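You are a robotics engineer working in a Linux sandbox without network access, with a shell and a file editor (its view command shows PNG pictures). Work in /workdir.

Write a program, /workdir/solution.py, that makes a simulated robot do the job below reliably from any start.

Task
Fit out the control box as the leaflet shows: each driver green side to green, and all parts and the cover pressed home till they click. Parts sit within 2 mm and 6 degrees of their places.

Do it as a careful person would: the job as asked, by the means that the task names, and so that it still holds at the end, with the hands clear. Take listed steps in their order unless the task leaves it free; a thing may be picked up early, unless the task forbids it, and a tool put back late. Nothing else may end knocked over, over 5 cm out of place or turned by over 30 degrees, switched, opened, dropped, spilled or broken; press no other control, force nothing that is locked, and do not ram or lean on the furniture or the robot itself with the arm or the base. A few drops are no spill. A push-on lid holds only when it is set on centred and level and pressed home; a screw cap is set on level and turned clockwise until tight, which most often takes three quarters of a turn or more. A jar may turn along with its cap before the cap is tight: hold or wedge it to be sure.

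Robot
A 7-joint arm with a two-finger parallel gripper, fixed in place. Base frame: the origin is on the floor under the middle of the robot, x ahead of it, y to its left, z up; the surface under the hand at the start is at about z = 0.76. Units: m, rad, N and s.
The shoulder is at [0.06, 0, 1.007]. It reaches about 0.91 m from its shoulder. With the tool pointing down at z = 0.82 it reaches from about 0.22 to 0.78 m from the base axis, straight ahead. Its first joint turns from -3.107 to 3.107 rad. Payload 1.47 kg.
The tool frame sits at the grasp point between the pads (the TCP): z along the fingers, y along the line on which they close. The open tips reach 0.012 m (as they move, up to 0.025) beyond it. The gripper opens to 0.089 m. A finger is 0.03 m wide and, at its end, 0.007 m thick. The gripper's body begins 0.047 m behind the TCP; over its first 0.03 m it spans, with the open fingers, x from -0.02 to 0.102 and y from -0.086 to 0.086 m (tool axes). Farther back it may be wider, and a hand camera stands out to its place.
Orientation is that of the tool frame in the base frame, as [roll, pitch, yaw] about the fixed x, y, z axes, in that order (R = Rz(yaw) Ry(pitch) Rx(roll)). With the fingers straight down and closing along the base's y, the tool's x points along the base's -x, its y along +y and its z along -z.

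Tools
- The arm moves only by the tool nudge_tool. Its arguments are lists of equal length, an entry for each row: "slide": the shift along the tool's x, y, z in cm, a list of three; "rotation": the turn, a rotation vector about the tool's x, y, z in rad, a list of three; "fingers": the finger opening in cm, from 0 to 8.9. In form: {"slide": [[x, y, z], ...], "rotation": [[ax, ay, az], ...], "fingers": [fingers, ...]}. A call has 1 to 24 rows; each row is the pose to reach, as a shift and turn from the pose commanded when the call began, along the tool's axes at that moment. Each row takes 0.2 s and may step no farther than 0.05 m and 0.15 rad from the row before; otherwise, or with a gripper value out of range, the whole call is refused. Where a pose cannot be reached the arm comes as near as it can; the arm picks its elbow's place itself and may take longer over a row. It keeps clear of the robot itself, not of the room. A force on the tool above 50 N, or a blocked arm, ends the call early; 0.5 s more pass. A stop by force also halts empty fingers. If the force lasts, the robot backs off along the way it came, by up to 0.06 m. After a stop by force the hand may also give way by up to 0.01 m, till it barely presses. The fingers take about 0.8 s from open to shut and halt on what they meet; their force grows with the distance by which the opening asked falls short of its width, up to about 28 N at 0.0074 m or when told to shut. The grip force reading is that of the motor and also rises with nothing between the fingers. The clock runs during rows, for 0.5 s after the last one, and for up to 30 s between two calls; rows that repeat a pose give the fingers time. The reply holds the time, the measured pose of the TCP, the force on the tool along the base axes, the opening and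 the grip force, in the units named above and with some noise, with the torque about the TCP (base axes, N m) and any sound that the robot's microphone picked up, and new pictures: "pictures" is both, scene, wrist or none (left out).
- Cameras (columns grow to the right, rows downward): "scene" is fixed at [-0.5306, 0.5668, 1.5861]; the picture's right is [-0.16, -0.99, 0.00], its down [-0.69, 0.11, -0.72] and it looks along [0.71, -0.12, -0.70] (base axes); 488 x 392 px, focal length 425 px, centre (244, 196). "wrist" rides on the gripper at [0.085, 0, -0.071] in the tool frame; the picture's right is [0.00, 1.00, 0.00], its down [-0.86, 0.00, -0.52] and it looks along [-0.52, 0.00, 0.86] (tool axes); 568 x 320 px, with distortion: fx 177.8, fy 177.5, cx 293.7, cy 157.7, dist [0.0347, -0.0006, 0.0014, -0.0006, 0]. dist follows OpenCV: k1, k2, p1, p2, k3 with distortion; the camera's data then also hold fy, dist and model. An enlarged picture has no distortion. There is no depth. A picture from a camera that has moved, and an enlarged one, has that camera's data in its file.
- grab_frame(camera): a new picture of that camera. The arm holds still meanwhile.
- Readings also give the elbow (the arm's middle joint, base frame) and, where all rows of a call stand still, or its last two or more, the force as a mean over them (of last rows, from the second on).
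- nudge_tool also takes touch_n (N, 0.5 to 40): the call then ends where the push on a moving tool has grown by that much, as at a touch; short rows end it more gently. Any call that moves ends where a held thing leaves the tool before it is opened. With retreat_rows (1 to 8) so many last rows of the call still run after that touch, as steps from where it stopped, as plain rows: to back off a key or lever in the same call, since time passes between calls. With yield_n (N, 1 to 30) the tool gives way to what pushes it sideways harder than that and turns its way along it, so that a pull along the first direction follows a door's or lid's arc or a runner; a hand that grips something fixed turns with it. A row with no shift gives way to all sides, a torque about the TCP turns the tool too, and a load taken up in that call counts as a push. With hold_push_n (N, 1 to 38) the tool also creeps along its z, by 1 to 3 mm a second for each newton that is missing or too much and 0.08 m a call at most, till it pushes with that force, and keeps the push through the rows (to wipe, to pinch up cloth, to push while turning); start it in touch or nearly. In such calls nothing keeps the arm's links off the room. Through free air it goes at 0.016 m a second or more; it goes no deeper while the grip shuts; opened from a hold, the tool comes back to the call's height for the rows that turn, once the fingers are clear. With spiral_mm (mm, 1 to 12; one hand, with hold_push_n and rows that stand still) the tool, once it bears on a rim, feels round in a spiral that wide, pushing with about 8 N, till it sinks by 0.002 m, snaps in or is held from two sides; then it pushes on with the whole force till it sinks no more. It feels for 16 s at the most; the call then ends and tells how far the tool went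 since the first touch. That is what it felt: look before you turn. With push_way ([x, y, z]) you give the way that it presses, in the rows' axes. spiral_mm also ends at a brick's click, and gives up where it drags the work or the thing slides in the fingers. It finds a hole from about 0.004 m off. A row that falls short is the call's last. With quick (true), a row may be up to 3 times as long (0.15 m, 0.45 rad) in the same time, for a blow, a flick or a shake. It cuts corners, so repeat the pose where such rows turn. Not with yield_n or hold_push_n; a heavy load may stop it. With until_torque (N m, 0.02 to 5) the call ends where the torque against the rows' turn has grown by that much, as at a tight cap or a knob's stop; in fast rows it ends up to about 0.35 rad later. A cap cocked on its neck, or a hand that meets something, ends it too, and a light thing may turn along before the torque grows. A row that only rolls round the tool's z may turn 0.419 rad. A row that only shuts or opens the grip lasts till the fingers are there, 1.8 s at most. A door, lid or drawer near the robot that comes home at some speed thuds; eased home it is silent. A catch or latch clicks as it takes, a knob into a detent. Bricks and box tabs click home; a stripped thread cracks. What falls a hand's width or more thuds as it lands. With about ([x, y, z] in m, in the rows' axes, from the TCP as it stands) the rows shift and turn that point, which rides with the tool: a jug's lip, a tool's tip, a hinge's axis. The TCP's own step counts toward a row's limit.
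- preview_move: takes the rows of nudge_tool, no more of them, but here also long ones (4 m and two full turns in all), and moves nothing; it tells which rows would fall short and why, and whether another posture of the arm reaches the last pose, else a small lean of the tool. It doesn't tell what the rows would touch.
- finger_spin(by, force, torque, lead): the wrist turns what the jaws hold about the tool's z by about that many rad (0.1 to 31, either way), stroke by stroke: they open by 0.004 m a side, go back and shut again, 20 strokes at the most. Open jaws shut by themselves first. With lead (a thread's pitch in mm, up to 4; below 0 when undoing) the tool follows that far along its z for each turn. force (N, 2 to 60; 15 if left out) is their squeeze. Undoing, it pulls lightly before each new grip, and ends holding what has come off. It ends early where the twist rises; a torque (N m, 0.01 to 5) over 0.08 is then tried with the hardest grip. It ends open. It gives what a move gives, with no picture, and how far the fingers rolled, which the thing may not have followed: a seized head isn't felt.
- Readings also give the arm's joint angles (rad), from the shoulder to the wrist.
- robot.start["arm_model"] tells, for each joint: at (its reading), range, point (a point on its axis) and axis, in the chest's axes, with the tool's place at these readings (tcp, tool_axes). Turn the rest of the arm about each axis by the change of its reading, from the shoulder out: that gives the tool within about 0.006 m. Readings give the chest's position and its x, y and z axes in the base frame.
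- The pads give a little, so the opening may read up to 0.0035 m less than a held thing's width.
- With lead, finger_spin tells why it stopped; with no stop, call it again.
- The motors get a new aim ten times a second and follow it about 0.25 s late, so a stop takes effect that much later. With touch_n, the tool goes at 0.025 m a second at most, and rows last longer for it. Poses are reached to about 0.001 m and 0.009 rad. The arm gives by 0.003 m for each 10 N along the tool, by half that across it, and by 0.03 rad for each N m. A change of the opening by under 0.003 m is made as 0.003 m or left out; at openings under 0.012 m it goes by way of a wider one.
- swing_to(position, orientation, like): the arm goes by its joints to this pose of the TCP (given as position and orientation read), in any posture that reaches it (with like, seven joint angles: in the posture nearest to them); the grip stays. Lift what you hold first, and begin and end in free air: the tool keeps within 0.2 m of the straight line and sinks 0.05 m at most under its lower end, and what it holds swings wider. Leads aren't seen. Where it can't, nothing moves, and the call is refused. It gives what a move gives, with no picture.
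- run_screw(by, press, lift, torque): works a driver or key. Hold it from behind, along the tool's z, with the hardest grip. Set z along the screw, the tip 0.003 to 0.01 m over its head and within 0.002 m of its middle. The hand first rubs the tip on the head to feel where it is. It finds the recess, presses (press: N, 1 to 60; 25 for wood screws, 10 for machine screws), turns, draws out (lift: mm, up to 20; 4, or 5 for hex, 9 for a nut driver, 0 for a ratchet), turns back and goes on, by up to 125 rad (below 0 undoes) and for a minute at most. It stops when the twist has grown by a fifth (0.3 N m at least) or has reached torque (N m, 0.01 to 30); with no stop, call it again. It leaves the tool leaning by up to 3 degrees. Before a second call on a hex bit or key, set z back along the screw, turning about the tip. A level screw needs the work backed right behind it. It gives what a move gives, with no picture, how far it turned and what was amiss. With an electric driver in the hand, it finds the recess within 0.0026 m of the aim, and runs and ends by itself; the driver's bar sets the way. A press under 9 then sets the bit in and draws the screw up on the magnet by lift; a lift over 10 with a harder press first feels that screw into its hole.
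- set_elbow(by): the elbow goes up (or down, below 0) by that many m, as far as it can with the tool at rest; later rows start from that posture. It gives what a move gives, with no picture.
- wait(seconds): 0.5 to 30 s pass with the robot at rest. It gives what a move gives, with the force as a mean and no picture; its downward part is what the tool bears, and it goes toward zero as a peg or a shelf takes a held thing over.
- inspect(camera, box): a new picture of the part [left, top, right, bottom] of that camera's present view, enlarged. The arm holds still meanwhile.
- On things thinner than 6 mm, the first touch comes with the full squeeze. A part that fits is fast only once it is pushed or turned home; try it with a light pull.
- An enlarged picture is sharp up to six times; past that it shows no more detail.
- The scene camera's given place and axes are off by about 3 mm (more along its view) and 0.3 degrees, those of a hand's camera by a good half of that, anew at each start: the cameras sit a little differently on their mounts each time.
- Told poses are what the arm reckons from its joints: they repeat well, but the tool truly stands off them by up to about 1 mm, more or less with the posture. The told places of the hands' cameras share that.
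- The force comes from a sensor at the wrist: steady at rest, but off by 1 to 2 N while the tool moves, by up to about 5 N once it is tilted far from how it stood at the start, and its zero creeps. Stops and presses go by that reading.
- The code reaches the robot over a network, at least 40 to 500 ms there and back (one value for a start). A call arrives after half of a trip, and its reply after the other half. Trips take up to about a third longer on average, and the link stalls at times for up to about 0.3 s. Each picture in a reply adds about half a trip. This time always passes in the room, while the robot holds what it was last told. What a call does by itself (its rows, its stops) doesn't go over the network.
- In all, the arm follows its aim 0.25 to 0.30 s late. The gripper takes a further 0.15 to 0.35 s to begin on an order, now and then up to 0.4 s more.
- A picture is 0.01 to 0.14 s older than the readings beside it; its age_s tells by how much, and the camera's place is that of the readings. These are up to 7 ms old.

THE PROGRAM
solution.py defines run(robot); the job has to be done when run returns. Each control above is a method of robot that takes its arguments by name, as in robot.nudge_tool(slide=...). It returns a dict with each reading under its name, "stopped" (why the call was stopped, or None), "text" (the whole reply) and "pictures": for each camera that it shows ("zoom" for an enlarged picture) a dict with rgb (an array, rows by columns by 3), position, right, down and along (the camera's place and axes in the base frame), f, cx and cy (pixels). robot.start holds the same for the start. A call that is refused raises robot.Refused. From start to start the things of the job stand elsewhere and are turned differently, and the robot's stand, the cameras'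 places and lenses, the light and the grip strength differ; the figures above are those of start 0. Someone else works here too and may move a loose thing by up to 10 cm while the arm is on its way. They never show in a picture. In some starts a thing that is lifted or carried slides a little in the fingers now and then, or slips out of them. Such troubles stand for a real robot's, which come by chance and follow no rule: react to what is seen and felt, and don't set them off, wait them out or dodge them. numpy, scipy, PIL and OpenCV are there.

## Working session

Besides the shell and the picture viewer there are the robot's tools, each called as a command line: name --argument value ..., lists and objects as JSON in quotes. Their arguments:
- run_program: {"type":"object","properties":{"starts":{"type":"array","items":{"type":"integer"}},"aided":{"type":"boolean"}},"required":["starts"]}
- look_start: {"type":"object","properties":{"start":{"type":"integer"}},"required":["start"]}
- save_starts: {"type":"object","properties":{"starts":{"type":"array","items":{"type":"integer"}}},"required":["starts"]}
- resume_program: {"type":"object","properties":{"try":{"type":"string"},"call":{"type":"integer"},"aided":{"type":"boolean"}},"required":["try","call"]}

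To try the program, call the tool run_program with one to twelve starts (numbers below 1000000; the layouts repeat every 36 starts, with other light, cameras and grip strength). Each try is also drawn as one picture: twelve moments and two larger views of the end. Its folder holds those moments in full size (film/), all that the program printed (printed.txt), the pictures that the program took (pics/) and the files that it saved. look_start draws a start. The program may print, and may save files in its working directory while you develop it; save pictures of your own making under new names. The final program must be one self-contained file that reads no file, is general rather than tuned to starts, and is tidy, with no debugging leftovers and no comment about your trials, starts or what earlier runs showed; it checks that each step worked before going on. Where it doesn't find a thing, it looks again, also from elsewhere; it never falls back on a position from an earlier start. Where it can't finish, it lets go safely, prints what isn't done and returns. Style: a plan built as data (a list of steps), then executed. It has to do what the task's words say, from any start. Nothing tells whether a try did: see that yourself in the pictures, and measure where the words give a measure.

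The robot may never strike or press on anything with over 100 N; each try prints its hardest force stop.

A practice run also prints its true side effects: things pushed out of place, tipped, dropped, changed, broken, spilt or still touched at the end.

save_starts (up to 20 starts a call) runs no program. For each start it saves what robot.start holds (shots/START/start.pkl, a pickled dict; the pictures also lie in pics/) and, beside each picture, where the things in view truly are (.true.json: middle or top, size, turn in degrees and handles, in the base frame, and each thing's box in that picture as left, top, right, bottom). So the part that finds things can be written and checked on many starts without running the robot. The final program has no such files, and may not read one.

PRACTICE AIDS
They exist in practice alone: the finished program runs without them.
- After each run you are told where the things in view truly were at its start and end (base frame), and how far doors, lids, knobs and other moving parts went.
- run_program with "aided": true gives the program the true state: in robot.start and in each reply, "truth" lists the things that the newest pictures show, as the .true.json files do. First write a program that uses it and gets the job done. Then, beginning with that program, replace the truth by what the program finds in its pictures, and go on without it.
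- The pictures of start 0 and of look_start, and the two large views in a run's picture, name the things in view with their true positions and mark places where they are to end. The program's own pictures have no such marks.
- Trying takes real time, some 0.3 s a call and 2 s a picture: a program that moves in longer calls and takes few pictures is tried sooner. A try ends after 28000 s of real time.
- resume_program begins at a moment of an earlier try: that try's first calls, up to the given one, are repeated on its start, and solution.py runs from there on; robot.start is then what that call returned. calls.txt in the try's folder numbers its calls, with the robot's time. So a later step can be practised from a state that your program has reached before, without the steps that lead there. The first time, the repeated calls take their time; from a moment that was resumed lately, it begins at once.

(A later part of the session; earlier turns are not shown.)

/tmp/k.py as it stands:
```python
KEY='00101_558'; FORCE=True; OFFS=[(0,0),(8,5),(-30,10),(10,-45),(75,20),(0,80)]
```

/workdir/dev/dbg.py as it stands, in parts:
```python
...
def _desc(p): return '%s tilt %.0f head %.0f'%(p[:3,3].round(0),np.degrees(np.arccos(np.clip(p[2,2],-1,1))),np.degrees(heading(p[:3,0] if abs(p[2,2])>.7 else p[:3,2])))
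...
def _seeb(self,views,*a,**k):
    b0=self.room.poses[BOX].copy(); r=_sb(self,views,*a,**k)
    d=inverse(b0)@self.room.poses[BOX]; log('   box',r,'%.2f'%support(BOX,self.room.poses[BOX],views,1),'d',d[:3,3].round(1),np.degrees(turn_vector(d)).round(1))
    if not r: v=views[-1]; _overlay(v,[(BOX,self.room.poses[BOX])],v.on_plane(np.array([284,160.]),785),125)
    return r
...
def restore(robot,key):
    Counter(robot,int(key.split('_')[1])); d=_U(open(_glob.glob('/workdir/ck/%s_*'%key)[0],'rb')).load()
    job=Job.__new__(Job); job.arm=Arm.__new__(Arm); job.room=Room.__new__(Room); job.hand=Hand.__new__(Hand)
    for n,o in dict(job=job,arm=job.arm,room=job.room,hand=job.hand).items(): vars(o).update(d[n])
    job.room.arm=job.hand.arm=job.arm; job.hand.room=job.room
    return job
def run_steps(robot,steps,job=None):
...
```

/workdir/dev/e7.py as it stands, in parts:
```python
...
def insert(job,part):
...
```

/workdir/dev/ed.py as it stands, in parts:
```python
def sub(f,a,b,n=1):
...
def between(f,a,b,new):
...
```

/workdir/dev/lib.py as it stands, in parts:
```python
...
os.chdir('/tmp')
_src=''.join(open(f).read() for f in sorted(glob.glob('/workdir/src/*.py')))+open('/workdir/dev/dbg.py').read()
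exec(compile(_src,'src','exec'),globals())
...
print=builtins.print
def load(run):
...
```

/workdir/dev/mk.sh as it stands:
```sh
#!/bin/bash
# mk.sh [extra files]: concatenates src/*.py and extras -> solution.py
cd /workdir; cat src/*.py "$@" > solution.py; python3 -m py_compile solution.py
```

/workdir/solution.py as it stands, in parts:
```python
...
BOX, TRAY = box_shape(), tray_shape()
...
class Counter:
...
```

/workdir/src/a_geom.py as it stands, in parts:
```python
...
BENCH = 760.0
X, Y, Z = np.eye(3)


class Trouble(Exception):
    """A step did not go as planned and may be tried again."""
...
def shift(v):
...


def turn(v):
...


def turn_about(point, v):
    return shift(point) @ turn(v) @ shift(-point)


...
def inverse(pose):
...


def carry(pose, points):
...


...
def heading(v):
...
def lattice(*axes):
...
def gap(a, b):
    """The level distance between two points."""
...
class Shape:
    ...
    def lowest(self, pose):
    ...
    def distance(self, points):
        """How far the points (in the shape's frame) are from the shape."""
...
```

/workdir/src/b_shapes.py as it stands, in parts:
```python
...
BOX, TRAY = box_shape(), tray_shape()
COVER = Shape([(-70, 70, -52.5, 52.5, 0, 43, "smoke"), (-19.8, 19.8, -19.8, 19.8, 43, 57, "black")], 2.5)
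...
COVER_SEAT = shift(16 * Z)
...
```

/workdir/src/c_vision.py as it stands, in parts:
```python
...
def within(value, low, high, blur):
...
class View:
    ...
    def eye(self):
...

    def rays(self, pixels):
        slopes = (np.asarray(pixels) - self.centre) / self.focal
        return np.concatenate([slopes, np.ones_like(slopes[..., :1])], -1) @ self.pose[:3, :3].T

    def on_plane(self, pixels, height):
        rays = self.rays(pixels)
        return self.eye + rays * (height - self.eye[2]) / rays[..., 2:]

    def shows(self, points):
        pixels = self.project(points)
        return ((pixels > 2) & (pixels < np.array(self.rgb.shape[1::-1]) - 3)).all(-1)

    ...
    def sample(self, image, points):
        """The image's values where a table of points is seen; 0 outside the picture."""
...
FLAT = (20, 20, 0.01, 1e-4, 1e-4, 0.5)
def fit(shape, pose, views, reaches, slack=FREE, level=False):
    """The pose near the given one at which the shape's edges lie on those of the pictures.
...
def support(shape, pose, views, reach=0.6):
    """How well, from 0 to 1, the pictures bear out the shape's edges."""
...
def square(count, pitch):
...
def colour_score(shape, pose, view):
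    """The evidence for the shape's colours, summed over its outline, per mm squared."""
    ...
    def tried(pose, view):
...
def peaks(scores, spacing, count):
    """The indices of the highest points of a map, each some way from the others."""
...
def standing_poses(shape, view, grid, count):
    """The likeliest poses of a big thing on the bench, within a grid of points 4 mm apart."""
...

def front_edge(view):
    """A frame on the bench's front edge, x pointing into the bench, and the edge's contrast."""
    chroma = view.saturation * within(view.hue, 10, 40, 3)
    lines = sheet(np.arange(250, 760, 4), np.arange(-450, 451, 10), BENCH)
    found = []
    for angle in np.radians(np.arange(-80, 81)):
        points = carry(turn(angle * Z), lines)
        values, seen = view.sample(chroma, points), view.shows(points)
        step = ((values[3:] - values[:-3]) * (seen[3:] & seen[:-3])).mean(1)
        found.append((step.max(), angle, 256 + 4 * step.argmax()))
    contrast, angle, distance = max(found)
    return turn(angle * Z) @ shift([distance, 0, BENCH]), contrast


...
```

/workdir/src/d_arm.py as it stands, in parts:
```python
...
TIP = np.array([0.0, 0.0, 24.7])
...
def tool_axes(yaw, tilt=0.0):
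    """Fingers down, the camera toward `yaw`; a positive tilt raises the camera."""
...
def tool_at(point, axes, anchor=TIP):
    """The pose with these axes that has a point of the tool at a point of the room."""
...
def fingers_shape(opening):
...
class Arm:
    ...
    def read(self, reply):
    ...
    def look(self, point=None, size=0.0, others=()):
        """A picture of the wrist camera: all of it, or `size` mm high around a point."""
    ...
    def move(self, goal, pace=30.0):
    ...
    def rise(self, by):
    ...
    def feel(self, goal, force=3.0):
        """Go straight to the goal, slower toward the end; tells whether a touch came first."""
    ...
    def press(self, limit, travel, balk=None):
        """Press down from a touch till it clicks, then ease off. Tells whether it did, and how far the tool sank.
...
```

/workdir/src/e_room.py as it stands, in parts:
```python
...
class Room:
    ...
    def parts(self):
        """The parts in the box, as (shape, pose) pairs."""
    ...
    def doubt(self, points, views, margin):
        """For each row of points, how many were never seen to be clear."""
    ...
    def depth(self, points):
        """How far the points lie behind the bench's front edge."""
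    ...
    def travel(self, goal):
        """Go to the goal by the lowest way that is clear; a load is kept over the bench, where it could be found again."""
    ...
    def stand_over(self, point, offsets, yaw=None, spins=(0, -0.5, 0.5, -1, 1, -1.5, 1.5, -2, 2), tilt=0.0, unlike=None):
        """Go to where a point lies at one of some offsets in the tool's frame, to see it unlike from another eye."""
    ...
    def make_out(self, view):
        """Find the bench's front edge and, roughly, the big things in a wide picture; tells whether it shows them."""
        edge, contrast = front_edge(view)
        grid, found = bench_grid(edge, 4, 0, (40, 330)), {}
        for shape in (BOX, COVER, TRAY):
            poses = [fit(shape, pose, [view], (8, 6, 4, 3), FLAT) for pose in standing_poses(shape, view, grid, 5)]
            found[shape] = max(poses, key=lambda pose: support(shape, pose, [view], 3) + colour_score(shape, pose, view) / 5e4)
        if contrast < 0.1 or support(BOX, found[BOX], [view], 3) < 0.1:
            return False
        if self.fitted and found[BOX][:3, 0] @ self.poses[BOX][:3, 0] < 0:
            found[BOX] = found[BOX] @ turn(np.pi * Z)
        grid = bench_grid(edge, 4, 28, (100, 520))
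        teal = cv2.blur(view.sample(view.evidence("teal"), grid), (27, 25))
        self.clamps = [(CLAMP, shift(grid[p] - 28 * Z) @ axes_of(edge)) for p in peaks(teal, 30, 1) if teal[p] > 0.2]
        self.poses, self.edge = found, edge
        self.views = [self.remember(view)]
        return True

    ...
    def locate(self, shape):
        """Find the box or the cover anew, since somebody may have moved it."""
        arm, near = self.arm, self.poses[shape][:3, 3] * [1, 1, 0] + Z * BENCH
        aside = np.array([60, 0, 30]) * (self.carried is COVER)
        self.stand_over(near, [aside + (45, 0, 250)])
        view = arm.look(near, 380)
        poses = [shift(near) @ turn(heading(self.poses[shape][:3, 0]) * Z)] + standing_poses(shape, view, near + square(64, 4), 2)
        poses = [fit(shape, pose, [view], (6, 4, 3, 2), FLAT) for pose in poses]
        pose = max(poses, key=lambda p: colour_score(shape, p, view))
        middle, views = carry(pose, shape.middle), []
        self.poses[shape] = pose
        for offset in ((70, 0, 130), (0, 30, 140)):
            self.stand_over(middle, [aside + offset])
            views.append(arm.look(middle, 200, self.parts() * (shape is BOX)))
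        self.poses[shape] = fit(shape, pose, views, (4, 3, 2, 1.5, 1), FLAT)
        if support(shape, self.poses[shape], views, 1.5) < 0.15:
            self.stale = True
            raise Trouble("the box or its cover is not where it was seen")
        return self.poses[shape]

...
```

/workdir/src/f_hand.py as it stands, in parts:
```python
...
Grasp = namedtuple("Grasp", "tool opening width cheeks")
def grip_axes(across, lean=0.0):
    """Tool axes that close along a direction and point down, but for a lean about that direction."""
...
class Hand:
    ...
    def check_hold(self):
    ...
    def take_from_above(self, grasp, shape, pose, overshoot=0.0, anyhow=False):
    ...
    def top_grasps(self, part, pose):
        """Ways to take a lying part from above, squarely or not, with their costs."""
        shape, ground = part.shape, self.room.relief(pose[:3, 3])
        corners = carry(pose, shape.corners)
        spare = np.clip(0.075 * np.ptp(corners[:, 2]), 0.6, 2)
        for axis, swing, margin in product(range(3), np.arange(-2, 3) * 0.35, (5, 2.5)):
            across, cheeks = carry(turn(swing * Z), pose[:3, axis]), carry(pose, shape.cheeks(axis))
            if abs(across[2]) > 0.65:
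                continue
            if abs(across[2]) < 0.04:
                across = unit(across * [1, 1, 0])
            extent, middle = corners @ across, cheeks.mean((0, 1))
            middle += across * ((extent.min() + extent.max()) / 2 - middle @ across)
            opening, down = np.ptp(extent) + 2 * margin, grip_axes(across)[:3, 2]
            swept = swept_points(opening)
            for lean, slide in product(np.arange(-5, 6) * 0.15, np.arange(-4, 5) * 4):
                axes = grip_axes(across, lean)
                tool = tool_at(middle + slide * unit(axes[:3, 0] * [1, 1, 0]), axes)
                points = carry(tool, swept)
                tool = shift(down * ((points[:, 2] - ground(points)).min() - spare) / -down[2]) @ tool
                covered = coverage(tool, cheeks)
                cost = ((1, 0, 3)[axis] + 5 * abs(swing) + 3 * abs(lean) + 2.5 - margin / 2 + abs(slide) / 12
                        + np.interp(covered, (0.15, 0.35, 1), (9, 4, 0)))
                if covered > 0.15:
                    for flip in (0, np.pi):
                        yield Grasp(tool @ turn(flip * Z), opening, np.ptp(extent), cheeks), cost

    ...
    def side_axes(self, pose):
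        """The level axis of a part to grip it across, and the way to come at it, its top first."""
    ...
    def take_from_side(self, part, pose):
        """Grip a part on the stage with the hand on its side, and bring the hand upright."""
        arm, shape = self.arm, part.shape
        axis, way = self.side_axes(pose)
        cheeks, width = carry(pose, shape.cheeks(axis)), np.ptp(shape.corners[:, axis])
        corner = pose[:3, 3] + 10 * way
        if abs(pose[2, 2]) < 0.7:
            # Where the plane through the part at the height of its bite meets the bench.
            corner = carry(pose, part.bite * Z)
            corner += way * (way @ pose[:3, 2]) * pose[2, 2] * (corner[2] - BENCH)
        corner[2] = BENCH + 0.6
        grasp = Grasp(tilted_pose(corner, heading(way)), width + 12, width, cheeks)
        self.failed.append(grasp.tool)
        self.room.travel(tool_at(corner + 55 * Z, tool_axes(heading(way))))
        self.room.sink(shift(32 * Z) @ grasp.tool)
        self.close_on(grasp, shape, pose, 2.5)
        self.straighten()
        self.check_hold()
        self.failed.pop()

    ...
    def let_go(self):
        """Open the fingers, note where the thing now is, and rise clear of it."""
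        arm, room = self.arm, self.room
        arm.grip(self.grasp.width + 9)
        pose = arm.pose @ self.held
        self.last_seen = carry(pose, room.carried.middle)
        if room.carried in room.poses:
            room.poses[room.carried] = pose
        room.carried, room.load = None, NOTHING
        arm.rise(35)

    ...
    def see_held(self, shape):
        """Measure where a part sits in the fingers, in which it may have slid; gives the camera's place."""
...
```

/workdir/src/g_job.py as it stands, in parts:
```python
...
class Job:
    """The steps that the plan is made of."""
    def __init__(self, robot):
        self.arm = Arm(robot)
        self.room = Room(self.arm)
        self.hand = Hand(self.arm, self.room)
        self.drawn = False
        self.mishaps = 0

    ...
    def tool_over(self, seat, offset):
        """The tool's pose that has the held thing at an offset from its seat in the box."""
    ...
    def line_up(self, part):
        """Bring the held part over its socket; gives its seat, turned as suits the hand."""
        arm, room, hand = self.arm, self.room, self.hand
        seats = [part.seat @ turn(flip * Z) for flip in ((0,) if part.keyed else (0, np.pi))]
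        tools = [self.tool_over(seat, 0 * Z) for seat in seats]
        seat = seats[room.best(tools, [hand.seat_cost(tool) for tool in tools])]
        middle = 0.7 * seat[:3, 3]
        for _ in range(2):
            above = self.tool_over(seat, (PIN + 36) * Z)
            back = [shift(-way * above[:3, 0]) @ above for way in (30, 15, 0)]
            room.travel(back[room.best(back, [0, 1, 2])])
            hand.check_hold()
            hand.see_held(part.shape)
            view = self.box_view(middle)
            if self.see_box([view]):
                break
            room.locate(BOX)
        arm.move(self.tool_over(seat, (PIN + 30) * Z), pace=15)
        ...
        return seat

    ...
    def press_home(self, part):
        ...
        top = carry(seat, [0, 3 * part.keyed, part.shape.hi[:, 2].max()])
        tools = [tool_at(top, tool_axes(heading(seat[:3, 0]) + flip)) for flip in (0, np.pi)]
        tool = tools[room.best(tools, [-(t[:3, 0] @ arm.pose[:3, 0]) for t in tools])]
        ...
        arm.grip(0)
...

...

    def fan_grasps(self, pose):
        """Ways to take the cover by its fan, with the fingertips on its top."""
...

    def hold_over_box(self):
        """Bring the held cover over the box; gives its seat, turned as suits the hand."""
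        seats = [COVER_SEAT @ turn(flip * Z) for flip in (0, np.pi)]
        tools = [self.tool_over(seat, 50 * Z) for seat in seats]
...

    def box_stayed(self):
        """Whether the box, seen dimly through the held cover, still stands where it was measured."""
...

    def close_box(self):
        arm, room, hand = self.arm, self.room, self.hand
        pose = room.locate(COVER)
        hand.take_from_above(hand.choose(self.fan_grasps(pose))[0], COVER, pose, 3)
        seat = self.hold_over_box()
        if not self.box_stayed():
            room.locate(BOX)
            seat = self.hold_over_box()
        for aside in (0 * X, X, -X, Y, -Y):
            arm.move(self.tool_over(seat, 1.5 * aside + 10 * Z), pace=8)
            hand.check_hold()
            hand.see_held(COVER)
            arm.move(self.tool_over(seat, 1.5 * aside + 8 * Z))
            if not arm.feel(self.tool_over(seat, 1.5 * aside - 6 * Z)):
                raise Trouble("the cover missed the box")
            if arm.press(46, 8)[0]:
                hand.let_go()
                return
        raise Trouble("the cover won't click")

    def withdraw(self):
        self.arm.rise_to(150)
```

```bash
cd /workdir; cut -c1-330 runs/032_start16/log.txt
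```

```text
  located [ 558. -215.  760.] tilt 0 head 96 ([0.557, -0.215, 0.789], 96.0) sup 0.44 pic 0
   grasp 0.0 tip [ 558. -215.  805.] z [ 0. -0. -1.] cam 0.1 open 54/40 cov 1.00 strain 0.0 risk 0.0 0.0
   gripped w 39.9 held [-0.6  0.1 68.3]
     carried up to 129 cpu 0.0
   held 0.22 d [ 0.1 -0.   0.1] [-0.1  0.6  0.1] pic 1
   box True 0.12 d [ 3.2 -1.3 -0.1] [ 0.   0.  -0.6]
stayed True
     carried up to 255 cpu 0.0
     carried up to 255 cpu 0.0
     carried up to 159 cpu 0.0
  located [556.  80. 760.] tilt 0 head -76 ([0.556, 0.08, 0.774], -76.0) sup 0.45 pic 2
d [ 0.17 -0.11  0.2 ]
     carried up to 159 cpu 0.0
   held 0.24 d [ 0.  0. -0.] [-0.   0.1  0.1] pic 3
drop (0, 0) {'name': 'fan cover', 'centre': [0.556, 0.08, 0.807], 'size': [0.14, 0.105, 0.059], 'yaw': 103.0, 'tilt': 0, 'foot_top_z': [0.777, 0.836]} {'name': 'control box', 'centre': [0.556, 0.08, 0.774], 'size': [0.14, 0.105, 0.027], 'yaw': -76.0, 'tilt': 0, 'foot_top_z': [0.76, 0.787]}
  by truth 0.34 [556.  80. 776.] tilt 0 head 103
   grasp 0.0 tip [556.  80. 821.] z [-0.  0. -1.] cam 0.2 open 54/40 cov 1.00 strain 0.0 risk 0.0 0.0
   gripped w 39.9 held [-1.3 -0.1 69.2]
     carried up to 136 cpu 0.1
   held 0.24 d [-0.9 -0.3 -0.3] [-0.2  1.6  0.4] pic 8
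   box True 0.12 d [-0.2 -1.2  0.2] [-0. -0.  0.]
stayed True
     carried up to 111 cpu 0.0
drop (8, 5) {'name': 'fan cover', 'centre': [0.533, 0.093, 0.811], 'size': [0.14, 0.105, 0.059], 'yaw': 102.0, 'tilt': 16, 'foot_top_z': [0.76, 0.863]} {'name': 'control box', 'centre': [0.556, 0.08, 0.774], 'size': [0.14, 0.105, 0.027], 'yaw': -76.0, 'tilt': 0, 'foot_top_z': [0.76, 0.787]}
  by truth 0.33 [540.  90. 782.] tilt 16 head 102
   grasp 25.4 tip [541.  99. 833.] z [ 0.57 -0.02 -0.82] cam 0.3 open 54/40 cov 0.52 strain 3.6 risk 19.9 0.0
   gripped w 39.9 held [-30.    0.2  64.8]
     carried up to 142 cpu 0.3
   held 0.24 d [-0.2 -0.7 -1.7] [0.8 0.6 0. ] pic 13
   box True 0.12 d [ 0.2 -0.7  0.1] [-0.  -0.   0.5]
stayed True
     carried up to 116 cpu 0.0
drop (-30, 10) {'name': 'fan cover', 'centre': [0.549, 0.049, 0.814], 'size': [0.14, 0.105, 0.059], 'yaw': 100.0, 'tilt': 17, 'foot_top_z': [0.76, 0.867]} {'name': 'control box', 'centre': [0.556, 0.08, 0.774], 'size': [0.14, 0.105, 0.027], 'yaw': -76.0, 'tilt': 0, 'foot_top_z': [0.76, 0.787]}
  by truth 0.31 [552.  57. 785.] tilt 17 head 100
   grasp 21.3 tip [545.  55. 838.] z [-0.    0.69 -0.72] cam -1.3 open 54/40 cov 0.44 strain 0.1 risk 13.9 0.0
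   gripped w 39.9 held [34.1  0.3 63.8]
     carried up to 147 cpu 0.1
   held 0.16 d [ 0.2 -0.6 -0.2] [-0.4  0.6 -0. ] pic 18
   box True 0.15 d [-0.7 -0.5  0.4] [-0.   0.   0.2]
stayed True
     carried up to 142 cpu 0.0
drop (10, -45) {'name': 'fan cover', 'centre': [0.613, 0.106, 0.804], 'size': [0.14, 0.105, 0.059], 'yaw': 107.0, 'tilt': 13, 'foot_top_z': [0.76, 0.848]} {'name': 'control box', 'centre': [0.556, 0.08, 0.774], 'size': [0.14, 0.105, 0.027], 'yaw': -76.0, 'tilt': 0, 'foot_top_z': [0.76, 0.787]}
  by truth 0.45 [608. 102. 774.] tilt 13 head 107
   grasp 15.8 tip [602. 104. 822.] z [-0.29 -0.17 -0.94] cam -2.9 open 54/40 cov 0.54 strain 7.0 risk 13.9 0.0
   gripped w 39.9 held [-19.6  -0.1  69.4]
     carried up to 131 cpu 0.9
   held 0.29 d [ 1.6 -0.6 -0.2] [ 0.  -2.1  0.1] pic 23
   box True 0.11 d [-0.2 -1.4  0. ] [-0.  -0.   0.1]
stayed True
     carried up to 113 cpu 0.2
drop (75, 20) {'name': 'fan cover', 'centre': [0.597, 0.049, 0.812], 'size': [0.14, 0.105, 0.059], 'yaw': -95.0, 'tilt': 31, 'foot_top_z': [0.76, 0.864]} {'name': 'control box', 'centre': [0.556, 0.08, 0.774], 'size': [0.14, 0.105, 0.027], 'yaw': -76.0, 'tilt': 0, 'foot_top_z': [0.76, 0.787]}
  by truth 0.35 [582.  50. 786.] tilt 31 head -95
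   grasp 93.7 tip [605.  48. 824.] z [-0.52  0.03 -0.86] cam 1.5 open 54/40 cov 1.00 strain 1.3 risk 76.0 17.6
   gripped w 39.9 held [-0.  -0.2 69.6]
     carried up to 247 cpu 0.8
   held 0.19 d [-0.9 -0.2 -0. ] [0.  1.6 0.2] pic 28
   box True 0.10 d [-0.5 -1.5 -0. ] [-0.   0.  -0.5]
stayed True
     carried up to 112 cpu 0.0
drop (0, 80) {'name': 'fan cover', 'centre': [0.504, 0.053, 0.804], 'size': [0.14, 0.105, 0.059], 'yaw': 111.0, 'tilt': 13, 'foot_top_z': [0.76, 0.848]} {'name': 'control box', 'centre': [0.555, 0.08, 0.774], 'size': [0.14, 0.105, 0.027], 'yaw': -77.0, 'tilt': 0, 'foot_top_z': [0.76, 0.787]}
  by truth 0.42 [509.  57. 774.] tilt 13 head 111
   grasp 11.8 tip [514.  56. 823.] z [ 0.29  0.16 -0.94] cam 0.3 open 54/40 cov 0.54 strain 0.0 risk 9.9 0.0
   gripped w 39.9 held [-20.5   0.4  68.7]
     carried up to 137 cpu 0.1
   held 0.26 d [-0.3 -0.6 -0.5] [-0.1  0.4  0.6] pic 33
   box True 0.12 d [-0.2 -2.  -0.1] [ 0.  -0.  -0.6]
stayed True
```

View /workdir/runs/032_start16/ov0.png

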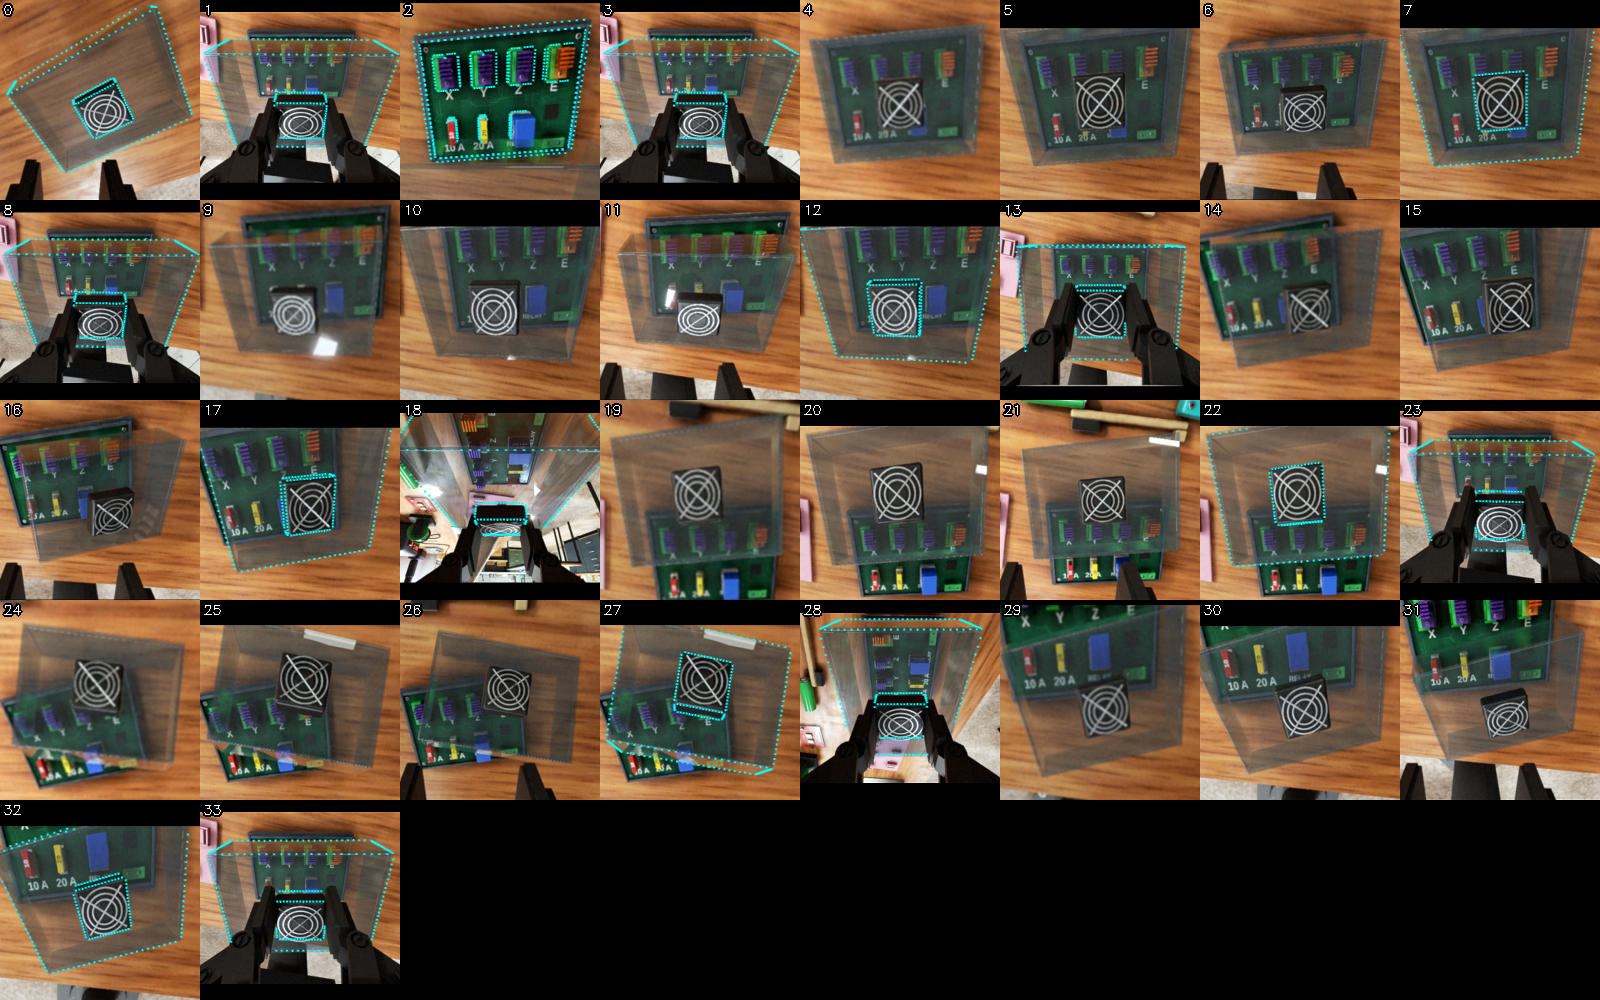

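```bash
cd /workdir; cat > /tmp/p1.py <<'P'
exec(open('/workdir/dev/lib.py').read())
def find_grille(views, near):
    best=[]
    radii = 2*np.linalg.norm(square(29, 1), axis=2)
    disc, ring = within(radii, -9, 17, 1), within(radii, 21, 27, 1)
    maps=[np.maximum(v.tones.min(2)-cv2.GaussianBlur(v.tones.min(2),(0,0),4),0) for v in views]
    for h in range(56,104,2):
        grid=near*[1,1,0]+Z*(BENCH+h)+square(130,2)
        sc=np.min([cv2.filter2D(v.sample(m,grid),-1,disc/disc.sum()-ring/ring.sum()) for v,m in zip(views,maps)],0)
        p=peaks(sc,12,2); best.append((sc[p[0]],sc[p[1]],grid[p[0]]))
    return max(best,key=lambda b:b[0])
D=[d for d in load('032_start16') if d['kind']=='drop']
for d in D:
    V=d['views']; t=d['truth']; t0=time.process_time()
    s,s2,top=find_grille(V[1:],d['near'])
    C=[]
    for yaw,a,b in product(np.arange(18)*np.pi/18,np.arange(-4,5)*.13,np.arange(-4,5)*.13):
        p=shift(top)@turn([a,b,0])@turn(yaw*Z)@shift(-58*Z)
        if -5<COVER.lowest(p)-BENCH<(22 if a==b==0 else 6): C.append(p)
    C.sort(key=lambda p:-support(COVER,p,V[1:],4))
    R=[fit(COVER,p,V[1:],(6,4,3,2,1.5,1),(5,5,5,.2,.2,.2)) for p in C[:8]]
    S=[support(COVER,p,V[1:],1.5) for p in R]; p=R[np.argmax(S)]
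    print('%.3f %.3f'%(s,s2),top.round(),len(C),np.round(S,2),_desc(p),(carry(p,[0,0,29.3])-np.array(t['centre'])*1000).round(1),t['tilt'],t['yaw'],'cpu %.1f'%(time.process_time()-t0))
P
python3 /tmp/p1.py
```

```text
0.064 0.012 [557.  82. 838.] 458 [0.33 0.33 0.19 0.19 0.17 0.32 0.23 0.15] [556.  80. 776.] tilt 1 head 103 [ 0.  -0.3 -1.5] 0 103.0 cpu 2.5
0.052 0.011 [527.  97. 846.] 616 [0.37 0.36 0.21 0.2  0.36 0.36 0.36 0.13] [540.  90. 782.] tilt 16 head 102 [-0.3  0.2 -0.7] 16 102.0 cpu 3.5
0.056 0.016 [542.  41. 838.] 458 [0.33 0.32 0.32 0.33 0.2  0.23 0.16 0.14] [552.  57. 785.] tilt 17 head 100 [ 0.  -0.7 -1.1] 17 100.0 cpu 2.8
0.064 0.022 [619. 109. 840.] 476 [0.48 0.37 0.37 0.29 0.24 0.27 0.36 0.25] [608. 102. 774.] tilt 13 head 107 [ 0.1 -0.4 -1.5] 13 107.0 cpu 2.5
0.061 0.022 [611.  47. 838.] 458 [0.37 0.37 0.37 0.26 0.28 0.28 0.37 0.25] [582.  50. 786.] tilt 31 head 85 [ 0.2 -0.1 -0.6] 31 -95.0 cpu 2.3
0.062 0.010 [497.  50. 832.] 254 [0.44 0.44 0.44 0.44 0.41 0.44 0.21 0.44] [509.  56. 774.] tilt 12 head 111 [-0.4 -0.3 -1.8] 13 111.0 cpu 1.4
```

```bash
cd /workdir; cat > /tmp/e3.py <<'P'
import sys; sys.path.insert(0,'/workdir/dev')
from ed import *
sub('c_vision.py','''def front_edge(view):''','''def perched_poses(views, near):
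    """Poses of the cover as it may lie aslant on something near a point, found from its fan's white grille."""
    radii = 2 * np.linalg.norm(square(29, 1), axis=2)
    disc, ring = within(radii, -9, 17, 1), within(radii, 21, 27, 1)
    grids = np.array([near * [1, 1, 0] + Z * (BENCH + height) + square(130, 2) for height in range(56, 104, 2)])
    scores = []
    for view in views:
        wires = np.maximum(view.tones.min(2) - cv2.GaussianBlur(view.tones.min(2), (0, 0), 4), 0)
        scores.append([cv2.filter2D(view.sample(wires, g), -1, disc / disc.sum() - ring / ring.sum()) for g in grids])
    grille, slants = grids.reshape(-1, 3)[np.min(scores, 0).argmax()], np.arange(-4, 5) * 0.13
    poses = [shift(grille) @ turn(slant) @ turn(yaw * Z) @ shift(-58 * Z)
             for slant, yaw in product(lattice(slants, slants, [0]), np.arange(18) * np.pi / 18)]
    poses = [pose for pose in poses if -5 < COVER.lowest(pose) - BENCH < (22 if pose[2, 2] > 0.999 else 6)]
    poses.sort(key=lambda pose: -support(COVER, pose, views, 4))
    return [fit(COVER, pose, views, (6, 4, 3, 2, 1.5, 1), (5, 5, 5, 0.2, 0.2, 0.2)) for pose in poses[:8]]


def front_edge(view):''')
sub('e_room.py','''        self.poses[shape] = fit(shape, pose, views, (4, 3, 2, 1.5, 1), FLAT)
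        if support(shape, self.poses[shape], views, 1.5) < 0.15:
''','''        poses = [fit(shape, pose, views, (4, 3, 2, 1.5, 1), FLAT)]
        if shape is COVER and min(gap(place, self.poses[BOX][:3, 3]) for place in (near, middle)) < 160:
            poses += perched_poses(views, middle)
        self.poses[shape] = max(poses, key=lambda p: support(shape, p, views, 1.5))
        if support(shape, self.poses[shape], views, 1.5) < 0.15:
''')
between('g_job.py','    def fan_grasps(self, pose):','    def hold_over_box(','''    def fan_grasp(self, pose):
        """The best way to take the cover by its fan, with the fingertips on its top."""
        room, grasps, costs = self.room, [], []
        for quarter, lean in product(range(4), np.arange(-4, 5) * 0.12):
            side = turn(quarter * np.pi / 2 * Z)
            grip = side @ tool_at(44.6 * Z, grip_axes(Y, lean), TIP + 15 * np.sign(lean) * X)
            cheeks = carry(pose @ side, [lattice([-12, 0, 12], [y], [47, 50, 54]) for y in (-20, 20)])
            ends = [room.poses[BOX] @ COVER_SEAT @ shift(50 * Z) @ turn(flip * Z) @ grip for flip in (0, np.pi)]
            grasps.append(Grasp(pose @ grip, 54, 40, cheeks))
            costs.append(min(map(self.arm.strain, ends)) + 15 * abs(lean) + 10 * abs((pose @ grip)[2, 1])
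                         + 2 * sum(np.allclose(pose @ grip, tool, atol=0.1, rtol=0.01) for tool in self.hand.failed))
        return grasps[room.best([grasp.tool for grasp in grasps], costs)]

''')
between('g_job.py','    def close_box(self):','    def withdraw(','''    def close_box(self):
        arm, room, hand = self.arm, self.room, self.hand
        if self.closed:
            return
        pose = room.locate(COVER)
        hand.take_from_above(self.fan_grasp(pose), COVER, pose, 3)
        arm.rise(20 if pose[2, 3] < BENCH + 3 else 55)
        seat = self.hold_over_box()
        if not self.box_stayed():
            room.locate(BOX)
            seat = self.hold_over_box()
        for aside in (0 * X, X, -X, Y, -Y):
            arm.move(self.tool_over(seat, 1.5 * aside + 10 * Z), pace=8)
            hand.check_hold()
            hand.see_held(COVER)
            arm.move(self.tool_over(seat, 1.5 * aside + 8 * Z))
            if not arm.feel(self.tool_over(seat, 1.5 * aside - 6 * Z)):
                raise Trouble("the cover missed the box")
            self.closed = arm.press(46, 8)[0]
            if self.closed:
                hand.let_go()
                return
        raise Trouble("the cover won't click")

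''')
sub('g_job.py','        self.drawn = False\n','        self.drawn = self.closed = False\n')
sub('/workdir/dev/dbg.py',"    job.room.arm=job.hand.arm=job.arm;","    job.closed=getattr(job,'closed',False); job.room.arm=job.hand.arm=job.arm;")
P
python3 /tmp/e3.py; cat > dev/drop.py <<'P'
_hob=Job.hold_over_box
def _h(self):
    seat=_hob(self)
    if OFFS:
        self.room.travel(self.tool_over(seat,[*OFFS.pop(0),50])); o=self.arm.opening; self.arm.grip(55); self.arm.opening=o; self.mishaps=0
        raise Trouble('test drop')
    return seat
Job.hold_over_box=_h
def run(robot): run_steps(robot,[9,10],restore(robot,KEY))
P
grep -h -A1 "put on the cover" runs/030_start12/log.txt; echo "KEY='$(grep -A1 "put on the cover" runs/030_start12/log.txt | tail -1 | cut -d' ' -f3)'; OFFS=[(0,0),(5,8),(-40,-10),(60,30),(-100,0)]" > /tmp/k.py; cat /tmp/k.py; bash dev/mk.sh dev/dbg.py /tmp/k.py dev/drop.py
```

```text
>> put on the cover [t=1092 call 527]
== ck 38751_527
KEY='38751_527'; OFFS=[(0,0),(5,8),(-40,-10),(60,30),(-100,0)]
```

resume_program --try "030_start12" --call 527 --aided true

```text
start 12: the program ran to its end; ended at 1359 s after 127 calls; force stops 1, the hardest at 50 N; side effects: none; picture: runs/033_start12/film.png
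truly, at the start (base frame, m): control box middle [0.608, -0.053, 0.774], turned 90.0 degrees; motor driver middle [0.693, 0.135, 0.767], turned -170.0 degrees; motor driver middle [0.506, 0.132, 0.767], turned -3.0 degrees; motor driver middle [0.583, 0.111, 0.772], turned -32.0 degrees; extruder driver middle [0.642, 0.048, 0.77], turned -98.0 degrees; ten-amp fuse middle [0.7, -0.009, 0.762], turned -8.0 degrees; twenty-amp fuse middle [0.486, 0.033, 0.762], turned 99.0 degrees; bed relay middle [0.52, -0.113, 0.768], turned -67.0 degrees; fan cover middle [0.586, -0.29, 0.789], turned -41.0 degrees; antistatic holder middle [0.592, 0.14, 0.766], turned -90.0 degrees
truly, at the end (base frame, m): control box middle [0.607, -0.053, 0.774], turned 90.0 degrees; motor driver middle [0.581, -0.098, 0.793], turned 90.0 degrees; motor driver middle [0.582, -0.039, 0.793], turned 90.0 degrees; motor driver middle [0.581, -0.068, 0.793], turned 89.0 degrees; extruder driver middle [0.582, -0.009, 0.793], turned 89.0 degrees; ten-amp fuse middle [0.628, -0.098, 0.79], turned 91.0 degrees; twenty-amp fuse middle [0.628, -0.07, 0.79], turned 90.0 degrees; bed relay middle [0.628, -0.038, 0.797], turned -90.0 degrees; fan cover middle [0.607, -0.053, 0.806], turned -90.0 degrees; flux brush middle [0.715, -0.065, 0.769], turned -90.0 degrees; test cradle clamp middle [0.8, -0.093, 0.847], turned to 105.0 degrees (shut 0.0, open 105.0); lithium cell middle [0.748, 0.019, 0.769], turned -85.0 degrees; antistatic holder middle [0.592, 0.14, 0.766], turned -90.0 degrees; lithium cell middle [0.811, 0.009, 0.769], turned -85.0 degrees; test cradle middle [0.805, -0.16, 0.776], turned -90.0 degrees; black banana plug middle [0.843, -0.14, 0.793], turned -90.0 degrees
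truly, parts that move: test cradle clamp turns from 0 (shut) to 105 (open) degrees: 105 at the start, 105 to 105 on the way, 105 at the end; heat gun trigger slides from 0 (shut) to 8 (open) mm: -0 at the start, -0 to -0 on the way, -0 at the end
```

```bash
cd /workdir; cut -c1-200 runs/033_start12/log.txt
```

```text
>> put on the cover [t=0 call 527]
== ck 74100_527
  located [ 587. -290.  760.] tilt 0 head 139 ([0.586, -0.29, 0.789], -41.0) sup 0.45 pic 0
   gripped w 40.0 held [-0.4  0.  68. ]
     carried up to 129 cpu 0.0
   held 0.25 d [-0.2  0.2 -0.8] [-0.1 -0.1  0.1] pic 1
>>   test drop [t=1127 call 542]
== ck 74100_546
  located [607. -53. 776.] tilt 0 head 90 ([0.607, -0.053, 0.807], -90.0) sup 0.37 pic 2
   gripped w 40.0 held [-1.   0.  69.4]
     carried up to 114 cpu 0.0
   held 0.24 d [-0.1 -0.2  0.6] [-0.1  0.2 -0.1] pic 3
     carried up to 110 cpu 0.0
>>   test drop [t=1167 call 562]
== ck 74100_566
  located [595. -42. 781.] tilt 16 head 90 ([0.588, -0.038, 0.81], -91.0) sup 0.41 pic 4
   gripped w 40.0 held [-1.   0.1 69. ]
     carried up to 117 cpu 0.0
   held 0.24 d [-0.1 -1.   0. ] [-0.3  0.7  0.2] pic 5
>>   test drop [t=1210 call 582]
== ck 74100_586
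  located [622. -90. 785.] tilt 24 head 78 ([0.633, -0.094, 0.813], -102.0) sup 0.38 pic 6
   gripped w 40.0 held [-37.    0.4  63.9]
     carried up to 118 cpu 0.0
   held 0.40 d [-0.2 -0.5  0.2] [-0.   0.3 -0.1] pic 7
     carried up to 117 cpu 0.0
>>   test drop [t=1252 call 601]
== ck 74100_605
  located [582.   1. 791.] tilt 21 head 91 ([0.574, 0.007, 0.819], -89.0) sup 0.36 pic 8
   gripped w 40.5 held [-0.6 -0.1 68.8]
     carried up to 124 cpu 0.0
   held 0.25 d [-0.3 -0.6 -0.1] [0.  0.1 0.8] pic 9
>>   test drop [t=1296 call 620]
== ck 74100_624
  located [ 598. -155.  778.] tilt 16 head 80 ([0.597, -0.163, 0.808], -100.0) sup 0.44 pic 10
   gripped w 40.0 held [ 0.3  0.1 70.2]
     carried up to 115 cpu 0.0
   held 0.20 d [1.2 0.1 1.6] [ 0.1 -0.5 -0.2] pic 11
   box True 0.14 d [0.9 0.6 0.1] [-0. -0. -0.]
   held 0.16 d [-0.3 -0.1 -0.2] [-0.   0.6  0. ] pic 12
     early touch 7.3 [ 0.7 -0.2 -0.4]
   press (True, np.float64(1.2)) z0 820.8 0.3@3 0.3@5 0.4@10 0.5@12 1.5@14 1.5@18 side 1
>> take the hand away [t=1357 call 653]
== ck 74100_653
>> END cpu 19 rss 285 [(-1, -1), (-1, -1), (-1, -1)] [t=1359 call 654]
```

```bash
cd /workdir; bash dev/mk.sh; awk 'length>120{print FILENAME":"FNR": "length": "$0}' src/*.py; python3 - <<'P'
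import ast,re,collections
s=open('/workdir/solution.py').read(); t=ast.parse(s)
words=collections.Counter(re.findall(r'[A-Za-z_]\w*',s))
for n in ast.walk(t):
    if isinstance(n,(ast.FunctionDef,ast.ClassDef)) and words[n.name]<2: print('unused',n.name)
    if isinstance(n,ast.Name) and isinstance(n.ctx,ast.Store) and words[n.id]<2: print('unused var',n.id)
    if isinstance(n,ast.Attribute) and isinstance(n.ctx,ast.Store) and words[n.attr]<2: print('unused attr',n.attr)
    if isinstance(n,ast.FunctionDef):
        st={m.id for m in ast.walk(n) if isinstance(m,ast.Name) and isinstance(m.ctx,ast.Store)}|{a.arg for a in n.args.args}
        ld={m.id for m in ast.walk(n) if isinstance(m,ast.Name) and isinstance(m.ctx,ast.Load)}
        if st-ld-{'_','self'}: print(n.name,st-ld-{'_','self'})
P
```

```text
src/c_vision.py:313: 122:         pose = shift(dice.normal(0, (0.8, 0.8, 2))) @ turn_about(carry(pose, shape.middle), dice.normal(0, 0.1, 3)) @ pose
src/d_arm.py:32: 126:     backs = [lattice(np.linspace(-15, 15, count), [opening / 2 + thick], [z]) for z, thick, count in ((14, 8, 7), (0, 15, 3))]
src/d_arm.py:112: 121:             middle = np.clip((self.lens["cx"], self.lens["cy"]) + self.lens["f"] * bulge * slope, half, 2 * whole - half)
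src/d_arm.py:226: 121:         """A cost for stretching the arm and for twisting or straightening the wrist; over 100 where it can't be done."""
src/e_room.py:37: 122:         return lambda points, margin=1: grown[margin][tuple(np.clip(points - middle + 120.5, 0, 240).astype(int).T[:2])].T
src/e_room.py:88: 122:         """The pose raised to a height and shifted toward a lane well behind the edge; if asked, with the fingers down."""
src/e_room.py:119: 123:         """Go to the goal by the lowest way that is clear; a load is kept over the bench, where it could be found again."""
src/e_room.py:149: 121:     def stand_over(self, point, offsets, yaw=None, spins=(0, -0.5, 0.5, -1, 1, -1.5, 1.5, -2, 2), tilt=0.0, unlike=None):
src/e_room.py:175: 127:             found[shape] = max(poses, key=lambda pose: support(shape, pose, [view], 3) + colour_score(shape, pose, view) / 5e4)
src/e_room.py:215: 121:         trays = [fit(TRAY, self.poses[TRAY] @ turn(flip * Z), self.details, (5, 3, 2, 1.5), FLAT) for flip in (0, np.pi)]
src/e_room.py:224: 130:         poses = [shift(near) @ turn(heading(self.poses[shape][:3, 0]) * Z)] + standing_poses(shape, view, near + square(64, 4), 2)
src/f_hand.py:201: 123:                  + 12 * (np.abs(ground(around) - ground(ends)[:, None]) > 1).mean(1) + 0.2 * room.doubt(around, views, 1.5)
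src/f_hand.py:258: 124:         return outward + sum(20 * (shape.distance(carry(inverse(pose), fingers)).min() < 3) for shape, pose in room.parts())
src/f_hand.py:399: 122:         view = arm.look(carry(pose, shape.middle), 22 + 1.6 * shape.radius, [(fingers_shape(self.grasp.width), arm.pose)])
src/f_hand.py:411: 122:         """Lower a held part onto the stage and the cover where it stood, or, if that fails again and again, just here."""
src/g_job.py:42: 124:             grasps.append((Grasp(seat @ tool_at(-6 * Z, grip_axes(sign * Y)), 32, 25.1, cheeks), abs(part.seat[0, 3]) / 30))
src/g_job.py:65: 125:         boxes = [fit(BOX, self.room.poses[BOX] @ shift(offset), views, (3, 2, 1.2, 0.8, 0.6), (20, 20, 1, 0.002, 0.002, 0.5))
unused run
unused on_plane
take_from_side {'arm'}
```

```bash
cd /workdir; cat > /tmp/e4.py <<'P'
import sys; sys.path.insert(0,'/workdir/dev')
from ed import *
between('c_vision.py','    def on_plane(','    def shows(','')
between('c_vision.py','    def rays(self, pixels):','    def shows(','')
sub('/workdir/dev/dbg.py',"v.on_plane(np.array([284,160.]),785)","v.eye+v.pose[:3,2]*(785-v.eye[2])/v.pose[2,2]")
sub('c_vision.py','''        pose = shift(dice.normal(0, (0.8, 0.8, 2))) @ turn_about(carry(pose, shape.middle), dice.normal(0, 0.1, 3)) @ pose
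        results += tried(pose, views[k % 2])
''','''        jolt = shift(dice.normal(0, (0.8, 0.8, 2))) @ turn_about(carry(pose, shape.middle), dice.normal(0, 0.1, 3))
        results += tried(jolt @ pose, views[k % 2])
''')
sub('d_arm.py','''    backs = [lattice(np.linspace(-15, 15, count), [opening / 2 + thick], [z]) for z, thick, count in ((14, 8, 7), (0, 15, 3))]
''','''    backs = [lattice(np.linspace(-15, 15, count), [opening / 2 + thick], [z])
             for z, thick, count in ((14, 8, 7), (0, 15, 3))]
''')
sub('d_arm.py','''            middle = np.clip((self.lens["cx"], self.lens["cy"]) + self.lens["f"] * bulge * slope, half, 2 * whole - half)
''','''            middle = (self.lens["cx"], self.lens["cy"]) + self.lens["f"] * bulge * slope
            middle = np.clip(middle, half, 2 * whole - half)
''')
sub('d_arm.py',"A cost for stretching the arm and for twisting or straightening the wrist; over 100 where it can't be done.","A cost for stretching the arm and twisting or straightening the wrist; over 100 where it can't be done.")
sub('e_room.py','''        return lambda points, margin=1: grown[margin][tuple(np.clip(points - middle + 120.5, 0, 240).astype(int).T[:2])].T
''','''
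        def ground(points, margin=1):
            cells = np.clip(points - middle + 120.5, 0, 240).astype(int)
            return grown[margin][cells[..., 0], cells[..., 1]]
        return ground
''')
sub('e_room.py',"The pose raised to a height and shifted toward a lane well behind the edge; if asked, with the fingers down.","The pose raised to a height and shifted toward a lane behind the edge; if asked, with the fingers down.")
sub('e_room.py',"Go to the goal by the lowest way that is clear; a load is kept over the bench, where it could be found again.","Go to the goal by the lowest way that is clear; a load is kept over the bench, in case it slips.")
sub('e_room.py','''    def stand_over(self, point, offsets, yaw=None, spins=(0, -0.5, 0.5, -1, 1, -1.5, 1.5, -2, 2), tilt=0.0, unlike=None):''','''    def stand_over(self, point, offsets, yaw=None, spins=np.arange(-4, 5) / 2, tilt=0.0, unlike=None):''')
sub('e_room.py','''            found[shape] = max(poses, key=lambda pose: support(shape, pose, [view], 3) + colour_score(shape, pose, view) / 5e4)
''','''            found[shape] = max(poses, key=lambda p: support(shape, p, [view], 3) + colour_score(shape, p, view) / 5e4)
''')
sub('e_room.py','''        trays = [fit(TRAY, self.poses[TRAY] @ turn(flip * Z), self.details, (5, 3, 2, 1.5), FLAT) for flip in (0, np.pi)]
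''','''        trays = [fit(TRAY, self.poses[TRAY] @ flip, self.details, (5, 3, 2, 1.5), FLAT) for flip in FLIPS]
''')
sub('a_geom.py','''def turn_about(point, v):''','''FLIPS = np.eye(4), turn(np.pi * Z)


def turn_about(point, v):''')
sub('e_room.py','found[BOX] = found[BOX] @ turn(np.pi * Z)','found[BOX] = found[BOX] @ FLIPS[1]')
sub('f_hand.py','''                    for flip in (0, np.pi):
                        yield Grasp(tool @ turn(flip * Z), opening''','''                    for flip in FLIPS:
                        yield Grasp(tool @ flip, opening''')
sub('g_job.py','seats = [part.seat @ turn(flip * Z) for flip in ((0,) if part.keyed else (0, np.pi))]','seats = [part.seat] if part.keyed else [part.seat @ flip for flip in FLIPS]')
sub('g_job.py','shift(50 * Z) @ turn(flip * Z) @ grip for flip in (0, np.pi)]','shift(50 * Z) @ flip @ grip for flip in FLIPS]')
sub('g_job.py','seats = [COVER_SEAT @ turn(flip * Z) for flip in (0, np.pi)]','seats = [COVER_SEAT @ flip for flip in FLIPS]')
sub('g_job.py','tools = [tool_at(top, tool_axes(heading(seat[:3, 0]) + flip)) for flip in (0, np.pi)]','tools = [tool_at(top, tool_axes(heading(seat[:3, 0])) @ flip) for flip in FLIPS]')
sub('e_room.py','''        poses = [shift(near) @ turn(heading(self.poses[shape][:3, 0]) * Z)] + standing_poses(shape, view, near + square(64, 4), 2)
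''','''        poses = [shift(near) @ turn(heading(self.poses[shape][:3, 0]) * Z)]
        poses += standing_poses(shape, view, near + square(64, 4), 2)
''')
sub('f_hand.py','''                 + 12 * (np.abs(ground(around) - ground(ends)[:, None]) > 1).mean(1) + 0.2 * room.doubt(around, views, 1.5)
                 + np.maximum(45 - room.depth(ends), 0) + np.linalg.norm(pushes, axis=1) / 30
''','''                 + 12 * (np.abs(ground(around) - ground(ends)[:, None]) > 1).mean(1)
                 + 0.2 * room.doubt(around, views, 1.5)
                 + np.maximum(45 - room.depth(ends), 0) + np.linalg.norm(pushes, axis=1) / 30
''')
sub('f_hand.py','''        return outward + sum(20 * (shape.distance(carry(inverse(pose), fingers)).min() < 3) for shape, pose in room.parts())
''','''        cramped = sum(shape.distance(carry(inverse(pose), fingers)).min() < 3 for shape, pose in room.parts())
        return outward + 20 * cramped
''')
sub('f_hand.py','''        pose = arm.pose @ self.held
        view = arm.look(carry(pose, shape.middle), 22 + 1.6 * shape.radius, [(fingers_shape(self.grasp.width), arm.pose)])
''','''        pose, fingers = arm.pose @ self.held, (fingers_shape(self.grasp.width), arm.pose)
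        view = arm.look(carry(pose, shape.middle), 22 + 1.6 * shape.radius, [fingers])
''')
sub('f_hand.py',"Lower a held part onto the stage and the cover where it stood, or, if that fails again and again, just here.","Lower a held part onto the stage, the cover where it stood; if that keeps failing, lower it just here.")
sub('f_hand.py','''        arm, shape = self.arm, part.shape
        axis, way = self.side_axes(pose)
''','''        shape = part.shape
        axis, way = self.side_axes(pose)
''')
sub('g_job.py','''            grasps.append((Grasp(seat @ tool_at(-6 * Z, grip_axes(sign * Y)), 32, 25.1, cheeks), abs(part.seat[0, 3]) / 30))
''','''            grasp = Grasp(seat @ tool_at(-6 * Z, grip_axes(sign * Y)), 32, 25.1, cheeks)
            grasps.append((grasp, abs(part.seat[0, 3]) / 30))
''')
sub('g_job.py','''        boxes = [fit(BOX, self.room.poses[BOX] @ shift(offset), views, (3, 2, 1.2, 0.8, 0.6), (20, 20, 1, 0.002, 0.002, 0.5))
                 for offset in (0 * X, 3 * X, -3 * X, 3 * Y, -3 * Y)]
''','''        boxes = [self.room.poses[BOX] @ shift(3 * way) for way in AROUND]
        boxes = [fit(BOX, box, views, (3, 2, 1.2, 0.8, 0.6), (20, 20, 1, 0.002, 0.002, 0.5)) for box in boxes]
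''')
sub('g_job.py','for aside in (0 * X, X, -X, Y, -Y):','for aside in AROUND:')
sub('a_geom.py','X, Y, Z = np.eye(3)\n','X, Y, Z = np.eye(3)\nAROUND = 0 * X, X, -X, Y, -Y\n')
P
grep -n "\.rays(" src/*.py dev/dbg.py; python3 /tmp/e4.py; bash dev/mk.sh; awk 'length>120{print FILENAME":"FNR": "length": "$0}' src/*.py; grep -n "rays(" solution.py
```

```text
src/c_vision.py:95:        rays = self.rays(pixels)
```

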